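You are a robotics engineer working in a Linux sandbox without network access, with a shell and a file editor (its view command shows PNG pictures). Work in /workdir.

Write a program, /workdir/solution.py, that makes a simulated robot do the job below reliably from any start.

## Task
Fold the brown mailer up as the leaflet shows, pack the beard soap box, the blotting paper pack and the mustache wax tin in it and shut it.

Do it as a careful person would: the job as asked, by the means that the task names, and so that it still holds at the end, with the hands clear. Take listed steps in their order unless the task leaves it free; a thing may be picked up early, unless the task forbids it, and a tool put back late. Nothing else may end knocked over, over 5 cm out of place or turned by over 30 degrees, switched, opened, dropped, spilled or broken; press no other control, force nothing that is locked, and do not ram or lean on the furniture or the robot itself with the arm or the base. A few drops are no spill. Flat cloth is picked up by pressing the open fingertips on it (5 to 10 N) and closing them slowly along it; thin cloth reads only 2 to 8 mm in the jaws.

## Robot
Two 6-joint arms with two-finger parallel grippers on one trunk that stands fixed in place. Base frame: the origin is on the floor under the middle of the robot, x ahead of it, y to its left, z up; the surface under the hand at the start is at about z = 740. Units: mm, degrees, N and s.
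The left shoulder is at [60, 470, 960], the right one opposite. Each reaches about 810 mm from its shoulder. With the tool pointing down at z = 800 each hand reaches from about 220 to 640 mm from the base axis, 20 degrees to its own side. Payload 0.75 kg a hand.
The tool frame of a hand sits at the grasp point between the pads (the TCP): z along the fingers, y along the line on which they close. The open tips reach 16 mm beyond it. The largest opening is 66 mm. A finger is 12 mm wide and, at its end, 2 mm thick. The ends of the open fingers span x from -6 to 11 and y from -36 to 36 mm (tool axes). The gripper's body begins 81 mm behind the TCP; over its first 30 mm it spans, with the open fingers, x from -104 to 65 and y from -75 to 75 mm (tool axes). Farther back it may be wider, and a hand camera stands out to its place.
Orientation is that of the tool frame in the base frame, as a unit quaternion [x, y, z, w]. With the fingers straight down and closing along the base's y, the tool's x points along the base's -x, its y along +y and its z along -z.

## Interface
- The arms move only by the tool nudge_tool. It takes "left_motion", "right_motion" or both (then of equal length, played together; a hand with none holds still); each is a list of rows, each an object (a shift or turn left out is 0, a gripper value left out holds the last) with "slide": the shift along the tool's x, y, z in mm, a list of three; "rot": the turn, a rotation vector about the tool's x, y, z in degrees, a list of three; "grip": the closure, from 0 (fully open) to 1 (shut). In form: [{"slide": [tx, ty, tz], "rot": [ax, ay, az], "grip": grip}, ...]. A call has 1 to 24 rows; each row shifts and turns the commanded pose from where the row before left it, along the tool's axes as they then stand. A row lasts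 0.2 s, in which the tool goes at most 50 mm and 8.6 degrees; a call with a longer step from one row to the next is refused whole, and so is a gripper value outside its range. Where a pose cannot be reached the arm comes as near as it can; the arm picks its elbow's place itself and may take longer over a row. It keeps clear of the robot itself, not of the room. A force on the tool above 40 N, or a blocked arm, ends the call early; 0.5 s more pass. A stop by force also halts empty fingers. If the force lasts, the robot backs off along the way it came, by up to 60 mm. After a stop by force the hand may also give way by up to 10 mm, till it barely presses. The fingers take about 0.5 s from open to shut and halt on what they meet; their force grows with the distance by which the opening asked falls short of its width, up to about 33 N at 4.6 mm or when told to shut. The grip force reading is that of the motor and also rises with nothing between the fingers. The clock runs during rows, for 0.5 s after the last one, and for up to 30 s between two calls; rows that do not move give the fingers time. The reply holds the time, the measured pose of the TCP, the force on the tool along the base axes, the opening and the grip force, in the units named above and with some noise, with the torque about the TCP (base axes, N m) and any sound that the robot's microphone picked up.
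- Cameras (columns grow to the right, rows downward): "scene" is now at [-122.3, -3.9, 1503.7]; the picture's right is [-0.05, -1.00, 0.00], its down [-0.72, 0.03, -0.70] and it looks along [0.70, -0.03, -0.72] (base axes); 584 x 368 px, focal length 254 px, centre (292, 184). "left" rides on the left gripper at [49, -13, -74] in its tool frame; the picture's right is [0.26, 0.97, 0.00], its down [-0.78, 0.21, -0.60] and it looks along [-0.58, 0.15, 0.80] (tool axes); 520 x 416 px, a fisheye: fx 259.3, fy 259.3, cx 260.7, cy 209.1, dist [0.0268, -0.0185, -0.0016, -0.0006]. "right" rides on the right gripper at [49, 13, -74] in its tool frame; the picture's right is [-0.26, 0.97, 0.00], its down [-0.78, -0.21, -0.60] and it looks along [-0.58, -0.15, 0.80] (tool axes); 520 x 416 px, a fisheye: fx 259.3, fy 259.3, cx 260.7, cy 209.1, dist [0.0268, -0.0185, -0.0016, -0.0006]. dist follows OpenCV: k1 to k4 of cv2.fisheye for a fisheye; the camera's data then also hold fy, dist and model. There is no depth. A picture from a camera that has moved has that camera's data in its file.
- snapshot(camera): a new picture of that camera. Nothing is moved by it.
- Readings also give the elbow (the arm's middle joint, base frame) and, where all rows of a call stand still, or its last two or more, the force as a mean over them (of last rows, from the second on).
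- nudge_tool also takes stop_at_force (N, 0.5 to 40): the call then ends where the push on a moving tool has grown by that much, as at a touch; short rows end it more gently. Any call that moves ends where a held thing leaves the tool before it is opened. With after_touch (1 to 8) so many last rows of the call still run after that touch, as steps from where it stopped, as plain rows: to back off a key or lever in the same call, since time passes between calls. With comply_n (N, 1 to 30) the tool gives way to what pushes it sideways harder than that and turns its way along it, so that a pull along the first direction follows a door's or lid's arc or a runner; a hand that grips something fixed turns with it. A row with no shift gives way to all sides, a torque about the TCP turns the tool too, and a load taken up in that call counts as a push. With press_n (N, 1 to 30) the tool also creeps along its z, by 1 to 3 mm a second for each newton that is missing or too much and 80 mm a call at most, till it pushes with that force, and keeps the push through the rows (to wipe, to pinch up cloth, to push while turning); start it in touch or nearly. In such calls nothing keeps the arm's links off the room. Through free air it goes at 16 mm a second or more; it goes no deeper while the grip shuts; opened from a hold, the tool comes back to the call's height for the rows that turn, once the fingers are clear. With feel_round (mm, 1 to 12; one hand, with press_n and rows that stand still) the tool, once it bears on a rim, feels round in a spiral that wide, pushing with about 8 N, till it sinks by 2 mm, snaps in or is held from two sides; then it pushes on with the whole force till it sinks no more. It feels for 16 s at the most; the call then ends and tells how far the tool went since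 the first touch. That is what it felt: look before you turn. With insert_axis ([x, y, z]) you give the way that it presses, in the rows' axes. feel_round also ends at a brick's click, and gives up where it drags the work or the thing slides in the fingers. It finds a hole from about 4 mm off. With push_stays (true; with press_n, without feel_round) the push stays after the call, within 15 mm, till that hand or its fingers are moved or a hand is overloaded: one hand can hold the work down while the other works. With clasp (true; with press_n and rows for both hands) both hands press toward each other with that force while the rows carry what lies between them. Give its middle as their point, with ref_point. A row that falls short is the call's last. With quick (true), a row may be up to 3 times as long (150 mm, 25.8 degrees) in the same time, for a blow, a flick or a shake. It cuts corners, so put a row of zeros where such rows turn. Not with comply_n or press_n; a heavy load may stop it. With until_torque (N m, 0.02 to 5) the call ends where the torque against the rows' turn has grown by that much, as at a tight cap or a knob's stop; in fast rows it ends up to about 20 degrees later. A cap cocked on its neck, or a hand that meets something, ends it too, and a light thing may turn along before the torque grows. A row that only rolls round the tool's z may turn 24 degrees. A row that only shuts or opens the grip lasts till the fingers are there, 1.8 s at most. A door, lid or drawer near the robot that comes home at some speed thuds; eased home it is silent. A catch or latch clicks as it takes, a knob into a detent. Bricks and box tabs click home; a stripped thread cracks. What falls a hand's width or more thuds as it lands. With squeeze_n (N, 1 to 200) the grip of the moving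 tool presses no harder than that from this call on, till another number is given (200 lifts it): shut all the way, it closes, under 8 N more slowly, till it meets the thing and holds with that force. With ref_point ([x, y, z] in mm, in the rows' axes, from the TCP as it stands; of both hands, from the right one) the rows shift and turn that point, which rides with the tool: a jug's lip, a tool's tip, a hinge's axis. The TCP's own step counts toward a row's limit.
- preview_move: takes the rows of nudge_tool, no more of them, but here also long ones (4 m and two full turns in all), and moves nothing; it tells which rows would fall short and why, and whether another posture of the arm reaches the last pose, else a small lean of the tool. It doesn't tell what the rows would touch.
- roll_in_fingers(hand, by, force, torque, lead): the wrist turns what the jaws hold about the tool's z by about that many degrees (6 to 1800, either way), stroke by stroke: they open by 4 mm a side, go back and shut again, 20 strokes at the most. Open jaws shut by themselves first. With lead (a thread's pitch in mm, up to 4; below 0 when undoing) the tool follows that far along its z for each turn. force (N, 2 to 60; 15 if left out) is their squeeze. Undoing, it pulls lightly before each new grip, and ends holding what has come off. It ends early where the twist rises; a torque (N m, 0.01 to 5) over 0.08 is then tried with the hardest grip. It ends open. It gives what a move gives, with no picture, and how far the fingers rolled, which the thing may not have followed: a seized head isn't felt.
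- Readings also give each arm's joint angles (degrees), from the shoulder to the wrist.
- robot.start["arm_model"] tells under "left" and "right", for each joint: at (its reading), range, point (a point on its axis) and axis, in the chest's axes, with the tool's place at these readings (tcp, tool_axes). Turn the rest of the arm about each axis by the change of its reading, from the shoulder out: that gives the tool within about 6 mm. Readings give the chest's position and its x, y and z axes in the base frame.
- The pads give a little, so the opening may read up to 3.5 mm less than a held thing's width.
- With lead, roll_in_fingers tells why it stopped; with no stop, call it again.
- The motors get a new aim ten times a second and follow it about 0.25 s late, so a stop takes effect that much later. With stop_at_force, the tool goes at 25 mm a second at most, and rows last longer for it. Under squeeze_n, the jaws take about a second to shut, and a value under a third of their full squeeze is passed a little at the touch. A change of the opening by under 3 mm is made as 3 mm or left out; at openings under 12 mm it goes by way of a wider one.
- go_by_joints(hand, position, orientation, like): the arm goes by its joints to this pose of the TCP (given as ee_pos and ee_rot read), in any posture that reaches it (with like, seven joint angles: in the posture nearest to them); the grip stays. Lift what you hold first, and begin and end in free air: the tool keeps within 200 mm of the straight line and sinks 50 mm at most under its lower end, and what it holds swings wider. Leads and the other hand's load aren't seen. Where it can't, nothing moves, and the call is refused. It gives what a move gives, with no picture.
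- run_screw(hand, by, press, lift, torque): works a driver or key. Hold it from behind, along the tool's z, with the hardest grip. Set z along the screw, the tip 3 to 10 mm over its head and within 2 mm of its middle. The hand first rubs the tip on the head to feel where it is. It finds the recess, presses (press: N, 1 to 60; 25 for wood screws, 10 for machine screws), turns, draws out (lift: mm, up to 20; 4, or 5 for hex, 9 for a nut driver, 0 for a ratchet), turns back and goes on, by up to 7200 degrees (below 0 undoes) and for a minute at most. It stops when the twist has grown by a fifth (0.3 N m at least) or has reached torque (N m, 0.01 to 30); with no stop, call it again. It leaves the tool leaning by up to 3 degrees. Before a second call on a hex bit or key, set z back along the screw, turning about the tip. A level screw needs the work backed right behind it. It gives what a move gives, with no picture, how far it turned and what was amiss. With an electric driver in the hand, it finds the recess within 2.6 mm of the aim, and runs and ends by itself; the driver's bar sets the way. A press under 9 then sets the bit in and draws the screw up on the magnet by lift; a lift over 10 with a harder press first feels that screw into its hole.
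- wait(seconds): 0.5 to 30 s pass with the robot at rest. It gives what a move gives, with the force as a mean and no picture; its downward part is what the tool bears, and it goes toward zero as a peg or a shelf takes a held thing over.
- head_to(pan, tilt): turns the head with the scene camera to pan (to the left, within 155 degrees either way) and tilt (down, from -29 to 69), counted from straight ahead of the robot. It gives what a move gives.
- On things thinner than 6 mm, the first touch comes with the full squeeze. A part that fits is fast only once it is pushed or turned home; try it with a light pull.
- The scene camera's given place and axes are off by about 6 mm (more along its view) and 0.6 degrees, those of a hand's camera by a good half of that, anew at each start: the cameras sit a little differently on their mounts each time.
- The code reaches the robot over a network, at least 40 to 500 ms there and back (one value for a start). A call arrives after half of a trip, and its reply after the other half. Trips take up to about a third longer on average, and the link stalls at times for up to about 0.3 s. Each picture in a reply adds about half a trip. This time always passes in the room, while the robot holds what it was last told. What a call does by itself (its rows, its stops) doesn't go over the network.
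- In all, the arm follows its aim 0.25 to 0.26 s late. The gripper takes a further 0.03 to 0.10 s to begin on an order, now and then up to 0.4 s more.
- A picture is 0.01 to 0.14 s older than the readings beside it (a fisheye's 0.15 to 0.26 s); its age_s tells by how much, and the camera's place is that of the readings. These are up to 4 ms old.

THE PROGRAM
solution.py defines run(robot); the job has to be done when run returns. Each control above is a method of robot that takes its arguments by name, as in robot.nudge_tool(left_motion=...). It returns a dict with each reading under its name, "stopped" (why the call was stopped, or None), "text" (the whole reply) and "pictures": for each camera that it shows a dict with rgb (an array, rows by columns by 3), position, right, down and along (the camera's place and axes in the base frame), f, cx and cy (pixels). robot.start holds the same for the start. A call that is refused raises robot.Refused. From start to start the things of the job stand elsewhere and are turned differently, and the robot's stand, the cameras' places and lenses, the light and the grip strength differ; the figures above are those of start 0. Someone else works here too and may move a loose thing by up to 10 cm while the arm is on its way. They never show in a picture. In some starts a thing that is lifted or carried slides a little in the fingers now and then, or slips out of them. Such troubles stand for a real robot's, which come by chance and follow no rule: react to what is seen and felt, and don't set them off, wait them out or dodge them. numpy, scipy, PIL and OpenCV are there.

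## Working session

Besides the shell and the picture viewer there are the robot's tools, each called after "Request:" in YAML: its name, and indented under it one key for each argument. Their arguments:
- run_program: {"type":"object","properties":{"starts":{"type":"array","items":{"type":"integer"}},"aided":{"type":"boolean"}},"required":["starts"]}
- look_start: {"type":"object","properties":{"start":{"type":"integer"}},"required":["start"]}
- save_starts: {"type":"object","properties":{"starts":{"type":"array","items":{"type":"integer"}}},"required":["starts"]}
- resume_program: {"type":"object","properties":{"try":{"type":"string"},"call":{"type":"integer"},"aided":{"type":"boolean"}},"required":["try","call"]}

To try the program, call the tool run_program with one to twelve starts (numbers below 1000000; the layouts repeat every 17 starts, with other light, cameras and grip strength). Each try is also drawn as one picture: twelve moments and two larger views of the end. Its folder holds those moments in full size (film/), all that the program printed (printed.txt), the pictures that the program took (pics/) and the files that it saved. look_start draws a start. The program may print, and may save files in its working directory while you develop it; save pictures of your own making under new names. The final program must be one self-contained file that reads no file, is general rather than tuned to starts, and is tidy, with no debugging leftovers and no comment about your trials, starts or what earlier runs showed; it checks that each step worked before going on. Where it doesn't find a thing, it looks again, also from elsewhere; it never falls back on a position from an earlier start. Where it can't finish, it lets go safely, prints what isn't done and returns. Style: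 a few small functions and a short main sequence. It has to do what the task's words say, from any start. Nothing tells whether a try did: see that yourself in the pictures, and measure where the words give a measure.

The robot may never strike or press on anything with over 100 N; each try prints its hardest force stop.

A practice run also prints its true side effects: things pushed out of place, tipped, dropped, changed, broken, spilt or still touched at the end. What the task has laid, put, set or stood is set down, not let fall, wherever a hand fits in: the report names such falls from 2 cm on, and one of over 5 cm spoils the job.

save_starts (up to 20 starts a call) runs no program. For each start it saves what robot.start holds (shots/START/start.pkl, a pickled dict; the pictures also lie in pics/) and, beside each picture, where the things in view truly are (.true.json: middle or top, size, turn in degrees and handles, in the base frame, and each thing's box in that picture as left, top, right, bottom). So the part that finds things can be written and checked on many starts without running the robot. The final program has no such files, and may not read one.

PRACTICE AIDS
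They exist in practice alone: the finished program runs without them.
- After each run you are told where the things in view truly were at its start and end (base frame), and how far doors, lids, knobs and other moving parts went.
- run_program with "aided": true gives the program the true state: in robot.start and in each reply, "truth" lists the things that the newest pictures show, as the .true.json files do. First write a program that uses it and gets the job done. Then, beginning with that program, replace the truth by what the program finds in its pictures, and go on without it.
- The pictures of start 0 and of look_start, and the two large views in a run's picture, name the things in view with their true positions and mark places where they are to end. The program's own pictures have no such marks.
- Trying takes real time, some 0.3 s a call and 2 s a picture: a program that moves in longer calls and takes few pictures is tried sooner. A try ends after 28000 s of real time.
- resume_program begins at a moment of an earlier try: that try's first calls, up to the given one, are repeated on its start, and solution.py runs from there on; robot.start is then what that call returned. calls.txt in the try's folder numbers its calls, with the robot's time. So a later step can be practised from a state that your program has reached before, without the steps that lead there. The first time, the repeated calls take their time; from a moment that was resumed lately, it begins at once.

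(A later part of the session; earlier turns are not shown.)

```bash
cd /workdir; ls; ls src dev; wc -l src/*.py; cat src/00_head.py src/10_kin.py
```

```text
dev
pics
runs
shots
solution.py
src
src_ctx6
src_ctx7
start0
dev:
build.py
cal1.pkl
cal1.py
cal2.py
cal3.py
cal4.pkl
cal4.py
cal5.py
calls.py
d.py
dd
de
df
dry.py
e1.py
e10.py
e11.py
e12.py
e13.py
e14.py
e15.py
e16.py
e17.py
e18.py
e19.py
e2.py
e20.py
e21.py
e22.py
e3.py
e4.py
e5.py
e6.py
e7.py
e8.py
e9.py
e_cal.py
fing.py
full.py
geo.py
kin.py
lib.py
lib0.py
mosaic.png
mosaic.py
moves.py
poses004.pkl
rec.py
series.py
show.py
ss
sum.py
sv.py
true_poses.npy
view.py

src:
00_head.py
10_kin.py
30_model.py
40_vision.py
50_belief.py
52_survey.py
55_things.py
60_rig.py
65_hand.py
70_setup.py
80_steps.py
85_pack.py
88_main.py
   73 src/00_head.py
   60 src/10_kin.py
  110 src/30_model.py
  157 src/40_vision.py
  157 src/50_belief.py
   59 src/52_survey.py
   56 src/55_things.py
  218 src/60_rig.py
   99 src/65_hand.py
   43 src/70_setup.py
  357 src/80_steps.py
  167 src/85_pack.py
   70 src/88_main.py
 1626 total
"""Fold a roll-end mailer with two hands, pack three things in it and shut it."""
import re

import cv2
import numpy as np
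from scipy.ndimage import map_coordinates
from scipy.optimize import least_squares
from scipy.spatial.transform import Rotation

TABLE = 740.0
SIDE = {"left": 1, "right": -1}
OTHER = {"left": "right", "right": "left"}
UP = np.array([0.0, 0.0, 1.0])


class Unfinished(Exception):
    """A step could not be done."""


# ---------------------------------------------------------------- geometry

def turn(axis, degrees):
    x, y, z = np.asarray(axis, float) / np.linalg.norm(axis)
    k = np.array([[0, -z, y], [z, 0, -x], [-y, x, 0]])
    a = np.radians(degrees)
    return np.eye(3) + np.sin(a) * k + (1 - np.cos(a)) * k @ k


def rx(a):
    return turn((1, 0, 0), a)


def ry(a):
    return turn((0, 1, 0), a)


def rz(a):
    return turn((0, 0, 1), a)


def pose(rot=None, pos=(0, 0, 0)):
    t = np.eye(4)
    t[:3, :3] = np.eye(3) if rot is None else rot
    t[:3, 3] = pos
    return t


def inv(t):
    return pose(t[:3, :3].T, -t[:3, :3].T @ t[:3, 3])


def apply(t, points):
    return np.asarray(points, float) @ t[:3, :3].T + t[:3, 3]


def rotvec(rot):
    return Rotation.from_matrix(rot).as_rotvec(degrees=True)


def small_pose(x):
    """The pose of a shift x[:3] and a rotation vector x[3:]."""
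    return pose(Rotation.from_rotvec(x[3:], degrees=True).as_matrix(), x[:3])


def unit(v):
    v = np.asarray(v, float)
    return v / (np.linalg.norm(v, axis=-1, keepdims=True) + 1e-12)


def wrap(degrees):
    return (degrees + 180) % 360 - 180


# ---------------------------------------------------------------- arm kinematics

UPPER_ARM = np.array([59.55, 0.0, 300.0])
FOREARM = 300.0
HAND = 199.8
RANGE = np.array([[-173, -102, 15, -173, -103, -173], [173, 69, 176, 173, 124, 173]])


def shoulder(hand):
    return np.array([60.0, 470.0 * SIDE[hand], 960.0])


def chain(hand, q):
    """A point on each joint's axis, the axes, and the tool's pose."""
    s, p0 = SIDE[hand], shoulder(hand)
    r0 = rz(-s * q[0])
    r1 = r0 @ ry(q[1])
    r2 = r1 @ ry(q[2] - 90)
    r3 = r2 @ rx(-s * q[3])
    r4 = r3 @ ry(q[4])
    r5 = r4 @ rx(-s * q[5])
    p1 = p0 + r1 @ UPPER_ARM
    p2 = p1 + r2[:, 0] * FOREARM
    axes = [-s * UP, r0[:, 1], r1[:, 1], -s * r2[:, 0], r3[:, 1], -s * r4[:, 0]]
    tool = pose(r5 @ ry(90), p2 + r5[:, 0] * HAND)
    return np.array([p0, p0, p1, p2, p2, p2]), np.array(axes), tool


def forward(hand, q):
    return chain(hand, q)[2]


def inverse(hand, tool):
    """The joint angles for a tool pose, elbow up and wrist bent down."""
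    s = SIDE[hand]
    w = tool[:3, 3] - tool[:3, 2] * HAND - shoulder(hand)
    upper, r = np.linalg.norm(UPPER_ARM), np.hypot(w[0], w[1])
    d = min(np.hypot(r, w[2]), upper + FOREARM - 0.01)
    rise = np.arctan2(w[2], r) + np.arccos((upper ** 2 + d * d - FOREARM ** 2) / (2 * upper * d))
    heading = np.degrees(np.arctan2(w[1], w[0]))
    lean = np.degrees(np.arctan2(UPPER_ARM[2], UPPER_ARM[0]) - rise)
    dip = -np.degrees(np.arctan2(w[2] - upper * np.sin(rise), r - upper * np.cos(rise)))
    m = (rz(heading) @ ry(dip)).T @ tool[:3, :3] @ ry(-90)
    roll, bend, twist = np.degrees([np.arctan2(m[1, 0], -m[2, 0]), np.arccos(np.clip(m[0, 0], -1, 1)),
                                    np.arctan2(m[0, 1], m[0, 2])])
    return wrap(np.array([-s * heading, lean, dip - lean + 90, -s * roll, bend, -s * twist]))


def torques(hand, q, point, force):
    """The joint torques (N m) of a force at a point of the hand."""
    points, axes, tool = chain(hand, q)
    return np.cross(axes, apply(tool, point) - points) @ np.asarray(force, float) / 1000


def room(hand, tool):
    """How far a tool pose is from the limits of the arm, roughly in degrees."""
    q, reach = inverse(hand, tool), np.linalg.norm(apply(tool, (0, 0, -HAND)) - shoulder(hand))
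    return min((592 - reach) / 2, 2 * (66 - q[1]), q[2] - 22, 168 - abs(q[3]), q[4] - 20, 120 - q[4], 166 - abs(q[5]))
```

```bash
cd /workdir; cat src/30_model.py src/40_vision.py
```

```text
# ---------------------------------------------------------------- the mailer's shape
# The mailer's frame lies in the middle of its floor: u (x) toward the lid, v (y) to the left.

CARD = 2.8
FLOOR_U, FLOOR_V, WALL = 56.5, 93.3, 62.9
EAR_V, WING_V, LID = 89.9, 81.9, 109.6


def both_sides(half):
    return half + [(u, -v) for u, v in reversed(half)]


def flat_panels():
    """name: (parent, a point of the hinge, its axis, the outline in the flat blank)."""
    panels = {
        "floor": (None, (0, 0), (0, 1), [(-56.5, 93.3), (56.5, 93.3), (56.5, -93.3), (-56.5, -93.3)]),
        "front": ("floor", (-FLOOR_U, 0), (0, 1),
                  both_sides([(-109.4, 0.1), (-112.3, 7.1), (-119.4, 10), (-119.4, 89.9), (-56.5, 89.9)])),
        "back": ("floor", (FLOOR_U, 0), (0, -1), both_sides([(119.4, 89.9), (56.5, 89.9)])),
        "lid": ("back", (119.4, 0), (0, -1), both_sides([(229, 81.9), (119.4, 81.9)])),
        "tuck": ("lid", (229, 0), (0, -1),
                 both_sides([(286.5, 59), (284.5, 68), (278, 75), (268, 77.3), (229, 77.3)])),
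    }
    ear = [(60, 89.9), (60.3, 138.5), (63.5, 142), (102, 142), (116, 117.5), (117.3, 89.9)]
    wing = [(121.5, 81.9), (125.3, 96), (135, 110), (150, 124), (168.5, 135.8), (204.5, 135.8), (224, 81.9)]
    for hand, s in SIDE.items():
        for name, parent, v, outline in (
                ("outer", "floor", FLOOR_V, [(-58.3, 93.3), (-58.3, 156.2), (58.3, 156.2), (58.3, 93.3)]),
                ("top", hand + " outer", 156.2, [(-54.3, 156.2), (-54.3, 163.1), (54.3, 163.1), (54.3, 156.2)]),
                ("inner", hand + " top", 163.1, [(-54.2, 163.1), (-51.2, 225.3), (51.2, 225.3), (54.2, 163.1)]),
                ("front ear", "front", EAR_V, [(-a, b) for a, b in ear]),
                ("back ear", "back", EAR_V, ear),
                ("wing", "lid", WING_V, wing)):
            panels[f"{hand} {name}"] = (parent, (0, s * v), (s, 0), [(a, s * b) for a, b in outline])
    return panels


PANELS = flat_panels()
NAMES = list(PANELS)
HINGES = NAMES[1:]
CORNERS = [np.array([(u, v, 0) for u, v in PANELS[name][3]]) for name in NAMES]
SLOTS = [[(a * u, s * v) for u, v in ((18, 84.2), (42.3, 84.2), (42.3, 89), (18, 89))]
         for a in (1, -1) for s in (1, -1)]


def fold(angles):
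    """The pose of each panel (flat coordinates to the mailer's frame) at these hinge angles."""
    poses = {"floor": np.eye(4)}
    for name in HINGES:
        parent, point, axis, _ = PANELS[name]
        rot, point = turn((*axis, 0), angles.get(name, 0)), np.array([*point, 0.0])
        poses[name] = poses[parent] @ pose(rot, point - rot @ point)
    return poses


def panel_map():
    """The flat blank as a picture of panel numbers, a pixel to half a millimetre."""
    image = np.full((1000, 1200), 255, np.uint8)
    for k, outline in [(k, PANELS[n][3]) for k, n in enumerate(NAMES)] + [(255, s) for s in SLOTS]:
        cv2.fillPoly(image, [np.round((np.array(outline) + (300, 250)) * 16).astype(np.int32)], k, shift=3)
    return image


PANEL_MAP = panel_map()


def panel_at(points):
    cols, rows = np.round((points[..., :2] + (300, 250)) * 2).astype(int).T
    return PANEL_MAP[np.clip(rows, 0, 999), np.clip(cols, 0, 1199)].T


def depths(k, panel, origin, rays):
    """How far each ray goes before it meets panel number k at this pose."""
    back = inv(panel)
    o, d = apply(back, origin), rays @ back[:3, :3].T
    t = np.clip((np.sign(o[2]) * CARD / 2 - o[2]) / (d[:, 2] + 1e-12), -1, 2000)
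    return np.where((t > 0) & (panel_at(o + d * t[:, None]) == k), t, np.inf)


def nearest(distances):
    """The number of the first panel on each ray (255: none)."""
    return np.where(np.isfinite(np.min(distances, 0)), np.argmin(distances, 0), 255)


def cast(poses, origin, rays):
    return nearest([depths(k, poses[name], origin, rays) for k, name in enumerate(NAMES)])


def edge_samples(step=4.0):
    """Points on the cut edges and creases: panel, place, outward direction, and the panel beyond."""
    rows = []
    for k, outline in [(k, PANELS[n][3]) for k, n in enumerate(NAMES)] + [(0, s) for s in SLOTS]:
        outline = np.array(outline, float)
        for a, b in zip(outline, np.roll(outline, -1, 0)):
            length = np.linalg.norm(b - a)
            normal = unit([b[1] - a[1], a[0] - b[0]])
            if panel_at((a + b) / 2 + normal * 1.2) == k:
                normal = -normal
            count = int((length - 2) / step)
            for t in (np.arange(count) + 1) / (count + 1):
                point = a + (b - a) * t
                rows.append((k, *point, *normal, panel_at(point + normal)))
    rows = np.array(rows)
    flat = np.zeros((len(rows), 1))
    return rows[:, 0].astype(int), np.hstack([rows[:, 1:3], flat]), np.hstack([rows[:, 3:5], flat]), rows[:, 5]


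EDGE_PANEL, EDGE_POINT, EDGE_OUT, EDGE_BEYOND = edge_samples()


# ---------------------------------------------------------------- pictures

class Picture:
    """A camera picture with its lens model."""

    def __init__(self, data):
        axes = np.array([data["right"], data["down"], data["along"]]).T
        self.pose = pose(Rotation.from_matrix(axes).as_matrix(), data["position"])
        self.focal = np.array([data["f"], data.get("fy", data["f"])])
        self.centre = np.array([data["cx"], data["cy"]])
        self.dist = data.get("dist") if data.get("model") == "fisheye" else None
        self.rgb = cv2.GaussianBlur(data["rgb"].astype(np.float32), (0, 0), 0.6)
        soft = cv2.GaussianBlur(self.rgb, (0, 0), 0.8) + 4
        self.warmth = np.log(soft[..., 0] / soft[..., 2])
        self.light = soft.max(2)
        self.white = np.percentile(self.light, 90)
        self.dark = self.light < 0.36 * self.white
        tint = np.log(soft[..., ::2] / soft[..., 1:2]) @ (1, 1j)
        self.tint = tint - np.mean(tint[self.light >= 0.98 * self.white])

    def bent(self, angle):
        return angle * np.polyval([*self.dist[::-1], 1], angle * angle)

    def project(self, points):
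        """Pixels of points given in the camera's frame."""
        if self.dist is None:
            scale = 1 / np.maximum(points[..., 2], 1e-3)
        else:
            r = np.hypot(points[..., 0], points[..., 1]) + 1e-9
            scale = self.bent(np.minimum(np.arctan2(r, points[..., 2]), 1.5)) / r
        return self.centre + self.focal * points[..., :2] * scale[..., None]

    def rays(self, pixels):
        xy = (np.asarray(pixels, float) - self.centre) / self.focal
        if self.dist is None:
            return unit(np.concatenate([xy, np.ones_like(xy[..., :1])], -1))
        r = np.linalg.norm(xy, axis=-1, keepdims=True) + 1e-9
        angle = np.minimum(r, 1.4)
        for _ in range(5):
            angle = np.minimum(angle + r - self.bent(angle), 1.5)
        return np.concatenate([xy / r * np.sin(angle), np.cos(angle)], -1)

    def coloured(self, hue, strength=0.09):
        """The pixels of a hue: a direction in the plane of log(red / green) and log(blue / green)."""
        tint = self.tint * np.exp(-1j * np.radians(hue))
        return (tint.real > strength) & (np.abs(tint.imag) < 0.5 * tint.real) & (self.light > 0.15 * self.white)

    def inside(self, pixels, margin=4):
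        size = np.array(self.dark.shape[::-1])
        return np.all((pixels > margin) & (pixels < size - 1 - margin), -1)


def sample(image, pixels):
    return map_coordinates(image, [pixels[..., 1], pixels[..., 0]], order=1, mode="nearest", output=np.float32)


def profiles(image, pixels, normals, offsets, spread=1.0):
    """The image along each normal, averaged over three parallel lines."""
    line = pixels[:, None] + normals[:, None] * offsets[None, :, None]
    along = (normals[:, ::-1] * (1, -1))[:, None] * spread
    return sum(sample(image, line + k * along) for k in (-1, 0, 1)) / 3


def best_peak(score, offsets, reach):
    """The offset and height of each row's best local maximum, nearer ones preferred."""
    peak = np.zeros_like(score, bool)
    peak[:, 1:-1] = (score[:, 1:-1] >= score[:, :-2]) & (score[:, 1:-1] > score[:, 2:])
    peak &= np.abs(offsets) <= reach
    k = np.argmax(np.where(peak, score * (1 - 0.5 * (offsets / reach) ** 2), -1), 1).clip(1, len(offsets) - 2)
    rows = np.arange(len(score))
    a, b, c = score[rows, k - 1], score[rows, k], score[rows, k + 1]
    shift = np.clip(0.5 * (c - a) / np.maximum(2 * b - a - c, 1e-9), -0.5, 0.5)
    return offsets[k] + shift * (offsets[1] - offsets[0]), np.where(peak[rows, k], b, 0)


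def visible_edges(picture, camera, angles):
    """The edge samples that the camera (its pose in the mailer's frame) should see."""
    poses = fold(angles)
    to_camera = np.array([inv(camera) @ poses[n] for n in NAMES])[EDGE_PANEL]
    rot, shift = to_camera[:, :3, :3], to_camera[:, :3, 3]

    def pixels(points):
        return picture.project(np.einsum("nij,nj->ni", rot, points) + shift)

    eye = -np.einsum("nji,nj->ni", rot, shift) - EDGE_POINT
    face = np.sign(eye[:, 2:]) * UP * CARD / 2
    flat = np.array([abs(angles.get(n, 0)) < 12 and "top" not in n and "inner" not in n for n in NAMES])
    crease = (EDGE_BEYOND < EDGE_PANEL) & flat[EDGE_PANEL]
    cut_seen = (np.sum(eye * EDGE_OUT, 1) > 0) & ~crease
    points = EDGE_POINT + np.where(cut_seen[:, None], -face, face)
    at = pixels(points)
    tangent = unit(pixels(points + np.cross(UP, EDGE_OUT)) - at)
    normals = tangent[:, ::-1] * (1, -1)
    inner = pixels(EDGE_POINT + face - 2 * EDGE_OUT)
    normals *= np.sign(np.sum(normals * (at - inner), 1))[:, None]
    own, beyond, farther = (cast(poses, camera[:3, 3], picture.rays(p) @ camera[:3, :3].T)
                            for p in (inner, at + 1.5 * normals, at + 4 * normals))
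    slant = np.abs(unit(eye)[:, 2])
    seen = picture.inside(at) & (own == EDGE_PANEL) & (slant > 0.12)
    rim = ~crease & (beyond == 255) & ((farther == 255) | (EDGE_PANEL == 0))
    keep = seen & (rim | crease & (eye[:, 2] > 0) & (slant > 0.3))
    width = np.linalg.norm(pixels(points + 4 * EDGE_OUT) - at, axis=1)
    return dict(panel=EDGE_PANEL[keep], point=points[keep], at=at[keep], normal=normals[keep],
                crease=crease[keep], width=width[keep])


def match_edges(picture, edges, reach):
    """Where the picture shows each edge sample: its offset along the normal, and a weight."""
    at, normals, crease = edges["at"], edges["normal"], edges["crease"]
    offsets = np.arange(-reach - 1, reach + 1.1, 0.5)

    def line(image, shift, spread=1.0):
        return profiles(image, at + normals * np.reshape(shift, (-1, 1)), normals, offsets, spread)

    blue, green = picture.rgb[..., 2], picture.rgb[..., 1]
    inner, outer = line(picture.warmth, -3.5), line(picture.warmth, 2.0)
    clear = (line(picture.light, -4) > 0.3 * picture.white) & (line(picture.light, 2.5) > 0.36 * picture.white)
    step = (line(blue, 0.75) - line(blue, -0.75)) / picture.white * (inner - outer > 0.12) * clear
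    width = np.clip(edges["width"], 2, 12)
    left, middle, right = line(green, -width, 3), (line(green, -width / 4, 3) + line(green, width / 4, 3)) / 2, line(green, width, 3)
    ridge = ((np.minimum(left, right) + (left + right) / 2) / 2 - middle) / (middle + 1)
    ridge *= (middle > 0.33 * picture.white) & (np.abs(left - right) < 0.15 * middle) & (ridge < 0.25)
    found, height = best_peak(np.where(crease[:, None], ridge, step), offsets, reach)
    weight = np.where(crease, (height > 0.03) * np.minimum(1.0, 3 / width), height > 0.04)
    return found, weight


def fit_mailer(picture, predict, mean, cov, reaches=(20, 12, 7, 4, 3)):
    """Fit the unknowns x of predict(x) -> (camera pose, hinge angles) to the mailer's edges.

    Returns x, its covariance, the edge samples and which of them agree."""
    x, prior = np.array(mean, float), np.linalg.inv(cov)
    for reach in reaches:
        edges = visible_edges(picture, *predict(x))
        found, weight = match_edges(picture, edges, reach)

        def offsets(x):
            camera, angles = predict(x)
            poses = fold(angles)
            t = np.array([inv(camera) @ poses[n] for n in NAMES])[edges["panel"]]
            at = picture.project(np.einsum("nij,nj->ni", t[:, :3, :3], edges["point"]) + t[:, :3, 3])
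            return np.sum((at - edges["at"]) * edges["normal"], 1)

        start, dx = offsets(x), np.zeros(len(x))
        slope = np.array([(offsets(x + d) - start) / 0.01 for d in np.eye(len(x)) * 0.01]).T
        for scale in np.geomspace(reach, max(reach / 5, 0.8), 6):
            miss = found - slope @ dx
            w = (weight / (1 + (miss / scale) ** 2)) ** 2 / max(2.0, scale) ** 2
            information = slope.T @ (slope * w[:, None]) + prior
            dx = np.linalg.solve(information, slope.T @ (w * found) - prior @ (x - mean))
        x = x + dx
    edges["miss"] = found - slope @ dx
    edges["agree"] = (weight > 0) & (np.abs(edges["miss"]) < 1.5)
    edges["hidden"] = sample(picture.dark.astype(np.float32), edges["at"] + 2 * edges["normal"]) > 0
    return x, np.linalg.inv(information), edges
```

```bash
cd /workdir; cat src/50_belief.py src/52_survey.py
```

```text
# ---------------------------------------------------------------- calibration and tracking

# Corners of a finger's outline: tool x, distance outward from its gripping face, tool z.
FINGER_CORNERS = np.array([[-10.92, 2.57, -10.4], [-1.52, 0.01, 16.12], [7.59, 0.14, 16.39],
                           [8.1, 1.84, 16.78], [13.12, 12.31, -7.87]])
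MOUNT_SPREAD = np.array([2.5, 2.5, 3.5, 0.3, 0.3, 0.3])
GOOD_FIT = 0.45


def camera_mount(hand):
    s = SIDE[hand]
    axes = np.array([[0.256 * s, 0.9667, 0], [-0.7756, 0.2055 * s, -0.5969], [-0.577, 0.1528 * s, 0.8023]]).T
    return pose(Rotation.from_matrix(axes).as_matrix(), [48.55, -13.0 * s, -73.8])


def fit_fingers(picture, hand, gap):
    """How a hand's camera really sits on its mount, from the outline of the open fingers."""
    points, tangents = [], []
    for sign in (1, -1):
        corners = (FINGER_CORNERS + (0, gap / 2, 0)) * (1, sign, 1)
        for a, b in corners[[(0, 1), (1, 2), (3, 4)]]:
            points += list(np.linspace(0.85 * a + 0.15 * b, 0.15 * a + 0.85 * b, 8))
            tangents += [unit(b - a) * sign] * 8

    def pixels(x, shift=0):
        return picture.project(apply(inv(camera_mount(hand) @ small_pose(x)), np.array(points) + shift))

    x, prior, red = np.zeros(6), np.diag(MOUNT_SPREAD ** -2), picture.rgb[..., 0]
    for reach in (26, 16, 10, 5, 3, 2):
        at, offsets = pixels(x), np.arange(-reach - 1, reach + 1.1, 0.5)
        normals = unit(pixels(x, tangents) - at)[:, ::-1] * (1, -1)
        step = profiles(red, at + 0.75 * normals, normals, offsets) - profiles(red, at - 0.75 * normals, normals, offsets)
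        step *= profiles(picture.light, at - 3 * normals, normals, offsets) < 0.4 * picture.white
        found, height = best_peak(step / picture.white, offsets, reach)
        slope = np.array([np.sum((pixels(x + d) - at) * normals, 1) / 0.01 for d in np.eye(6) * 0.01]).T
        dx = np.zeros(6)
        for scale in np.geomspace(reach, max(reach / 4, 0.6), 5):
            w = (height > 0.06) / (1 + ((found - slope @ dx) / scale) ** 2) / max(1.0, scale) ** 2
            information = slope.T @ (slope * w[:, None]) + prior
            dx = np.linalg.solve(information, slope.T @ (w * found) - prior @ x)
        x = x + dx
    return x, np.linalg.inv(information), np.mean((height > 0.06) & (np.abs(found) < 1))


class Belief:
    """A Kalman estimate of the arms' and cameras' errors and of the mailer's pose and hinge angles."""

    JOINTS = {"left": slice(0, 6), "right": slice(6, 12)}
    BASE = {"left": slice(12, 18), "right": slice(18, 24)}
    CAMERA = {"left": slice(24, 30), "right": slice(30, 36), "scene": slice(36, 42)}
    JITTER, BOX, PLACE = slice(42, 48), slice(48, 54), [48, 49, 53]
    HINGE = {name: 54 + k for k, name in enumerate(HINGES)}

    def __init__(self):
        self.x = np.zeros(54 + len(HINGES))
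        self.cov = np.diag(np.concatenate([
            [1.0, 0.5, 0.6, 2.5, 1.2, 2.5] * 2, [3, 3, 1.5, 0.3, 0.3, 0.05] * 2, MOUNT_SPREAD, MOUNT_SPREAD,
            [5, 5, 8, 0.6, 0.6, 0.6], [1] * 6, [20, 20, 0.05, 0.02, 0.02, 4], [0.05] * len(HINGES)]) ** 2)

    def reset(self, part, mean, spread):
        """Forget what was known of a part of the state."""
        index = np.atleast_1d(np.arange(len(self.x))[part])
        self.cov[index, :] = self.cov[:, index] = 0
        self.cov[np.ix_(index, index)] = spread if np.ndim(spread) == 2 else np.diag(np.ones(len(index)) * np.square(spread))
        self.x[part] = mean

    def loosen(self, shift, degrees):
        """The mailer may have slid and turned by about so much."""
        self.cov[self.BOX, self.BOX] += np.diag(np.square([shift, shift, 0, 0, 0, degrees]))

    def expect(self, angles, spread):
        for name, angle in angles.items():
            self.reset(self.HINGE[name], angle, spread)

    def angles(self, x=None):
        x = self.x if x is None else x
        return {name: x[k] for name, k in self.HINGE.items()}

    def place(self):
        """The mailer's x, y and heading."""
        return self.x[self.PLACE]

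    def near(self, place, shift, degrees):
        x, y, heading = self.place() - place
        return np.hypot(x, y) < shift and abs(heading) < degrees

    def box(self, x=None):
        b = (self.x if x is None else x)[self.BOX]
        return pose(rz(b[5]) @ rx(b[3]) @ ry(b[4]), b[:3] + (TABLE + CARD / 2) * UP)

    def base(self, hand, x):
        return pose(None, shoulder(hand)) @ small_pose(x[self.BASE[hand]]) @ pose(None, -shoulder(hand))

    def tool(self, hand, q, x=None):
        """Where the tool truly is at these joint readings."""
        x = self.x if x is None else x
        return self.base(hand, x) @ forward(hand, q + x[self.JOINTS[hand]])

    def joints(self, hand, tool):
        """The joint readings at which the tool truly is there."""
        return inverse(hand, inv(self.base(hand, self.x)) @ tool) - self.x[self.JOINTS[hand]]

    def camera_model(self, name, picture):
        """The camera's true pose as a function of the state."""
        if name == "scene":
            return lambda x: picture.pose @ small_pose(x[self.CAMERA[name]])
        mount = camera_mount(name)
        q = inverse(name, picture.pose @ inv(mount))
        return lambda x: self.tool(name, q, x) @ small_pose(x[self.JITTER]) @ mount @ small_pose(x[self.CAMERA[name]])

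    def camera(self, name, picture):
        return self.camera_model(name, picture)(self.x)

    def update(self, name, picture, reaches):
        """Take in a picture of the mailer. Returns the share of the expected edges that it shows."""
        self.reset(self.JITTER, 0, [0.5, 0.5, 0.4, 0.12, 0.12, 0.12])
        camera = self.camera_model(name, picture)
        x, cov, edges = fit_mailer(picture, lambda x: (inv(self.box(x)) @ camera(x), self.angles(x)),
                                   self.x, self.cov, reaches)
        share = edges["agree"].sum() / ((~edges["hidden"]).sum() + 10)
        self.edges = edges
        if share > GOOD_FIT:
            self.x, self.cov = x, (cov + cov.T) / 2
        return share


def box_at(place):
    return pose(rz(place[2]), (place[0], place[1], TABLE + CARD / 2))


def table_view(picture, camera, xs, ys, z=TABLE):
    """The pixels at which a grid of places at height z is seen."""
    grid = np.stack(np.meshgrid(xs, ys, [z], indexing="ij"), -1)[:, :, 0]
    return picture.project(apply(inv(camera), grid))


def find_blank(picture, camera):
    """The flat blank's x, y and heading, by matching its outline with the brown patch on the table."""
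    cell = 4.0
    xs, ys = np.arange(-200, 900, cell), np.arange(-700, 700, cell)
    pixels = table_view(picture, camera, xs, ys)
    warmth = sample(picture.warmth, pixels)
    usable = picture.inside(pixels) & (sample(picture.light, pixels) > 0.4 * picture.white)
    usable &= ((xs > 200) & (xs < 700))[:, None]
    brown = np.abs(warmth - np.percentile(warmth[usable], 40) - 0.45) < 0.24
    evidence = np.where(usable, np.where(brown, 1, -1), 0).astype(np.float32)
    span = np.arange(-80, 81) * cell
    grid = np.stack(np.meshgrid(span, span, [0], indexing="ij"), -1)[:, :, 0]
    best = (-np.inf,)
    for heading in range(-70, 71, 2):
        shape = (panel_at(grid @ rz(heading)) != 255).astype(np.float32)
        score = cv2.matchTemplate(evidence, shape, cv2.TM_CCORR) / shape.sum()
        i, j = np.unravel_index(score.argmax(), score.shape)
        best = max(best, (score[i, j], xs[i + 80], ys[j + 80], heading))
    return best[1:] if best[0] > 0.35 else None


class Glimpse:
    """A picture as a grid of rays, to compare with guesses at the mailer's place and folds."""

    def __init__(self, picture, camera, step):
        rows, cols = np.mgrid[step:picture.dark.shape[0]:step, step:picture.dark.shape[1]:step].reshape(2, -1)
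        card = picture.coloured(-55, 0.2)[rows, cols]
        self.origin, rays = camera[:3, 3], picture.rays(np.c_[cols, rows]) @ camera[:3, :3].T
        near = np.linalg.norm(np.cross(rays, (350, 0, TABLE) - self.origin), axis=1) < 400
        keep = near & (card | ~picture.dark[rows, cols])
        self.rays, self.card, self.shade = rays[keep], card[keep], np.log(picture.light[rows, cols])[keep]
        self.known = {}

    def misfit(self, poses):
        """Low where the panels cover what is brown, nothing else, and each is of one shade."""
        keys = [(k, panel.tobytes()) for k, panel in enumerate(poses)]
        self.known = {key: self.known[key] if key in self.known else depths(key[0], panel, self.origin, self.rays)
                      for key, panel in zip(keys, poses)}
        label = nearest(list(self.known.values()))
        covered = self.card & (label < 255)
        panel, shade = label[covered], self.shade[covered]
        mean = np.bincount(panel, shade) / np.maximum(np.bincount(panel), 1)
        return np.sum(label < 255) - 2 * covered.sum() + SW * np.minimum(((shade - mean[panel]) / SS) ** 2, 1).sum()

SW, SS, PC = 0.8, 0.3, 0.5

def search(glimpses, place, before, goal):
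    """The place and hinge angles that suit the pictures best. Only the hinges of the goal may have changed."""
    def misfit(guess):
        place, angles = guess
        poses = [box_at(place) @ panel for panel in fold(angles).values()]
        if min(apply(panel, corners)[:, 2].min() for panel, corners in zip(poses, CORNERS)) < TABLE - 4:
            return np.inf
        return sum(glimpse.misfit(poses) for glimpse in glimpses) + PC * sum(abs(angles[n] - goal[n]) for n in goal)

    place, angles = min(((place, {**before, **goal}), (place, before)), key=misfit)
    for scale in (32, 16, 8, 4, 2):
        steps = np.vstack([np.zeros(3), np.diag((1, 1, 0.4)), -np.diag((1, 1, 0.4))]) * scale
        for _ in range(8):
            last, (place, angles) = place, min(((place + step, angles) for step in steps), key=misfit)
            if np.all(place == last):
                break
        for name in goal:
            low, high = sorted((before[name], goal[name]))
            tried = np.arange(low - 24, high + 25, 8) if scale == 8 else angles[name] + np.array([-1, 1]) * min(scale, 8)
            place, angles = min(((place, {**angles, name: a}) for a in (angles[name], *tried)), key=misfit)
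    return place, angles


def interpret(belief, pictures, goal):
    """Bring the belief up to date with some pictures, after a step that should have led to these hinge angles."""
    glimpses = [Glimpse(p, belief.camera(name, p), 2 if name == "scene" else 5) for name, p in pictures.items()]
    place, angles = search(glimpses, belief.place(), belief.angles(), goal)
    belief.reset(belief.PLACE, place, (4, 4, 2))
    for name, angle in angles.items():
        belief.reset(belief.HINGE[name], angle, 2 if name in goal or abs(angle) > 5 else 0.05)
    belief.found = np.array([*place, *angles.values()])
    return [belief.update(name, p, (4, 3, 2) if name == "scene" else (7, 4, 3)) for name, p in pictures.items()]
```

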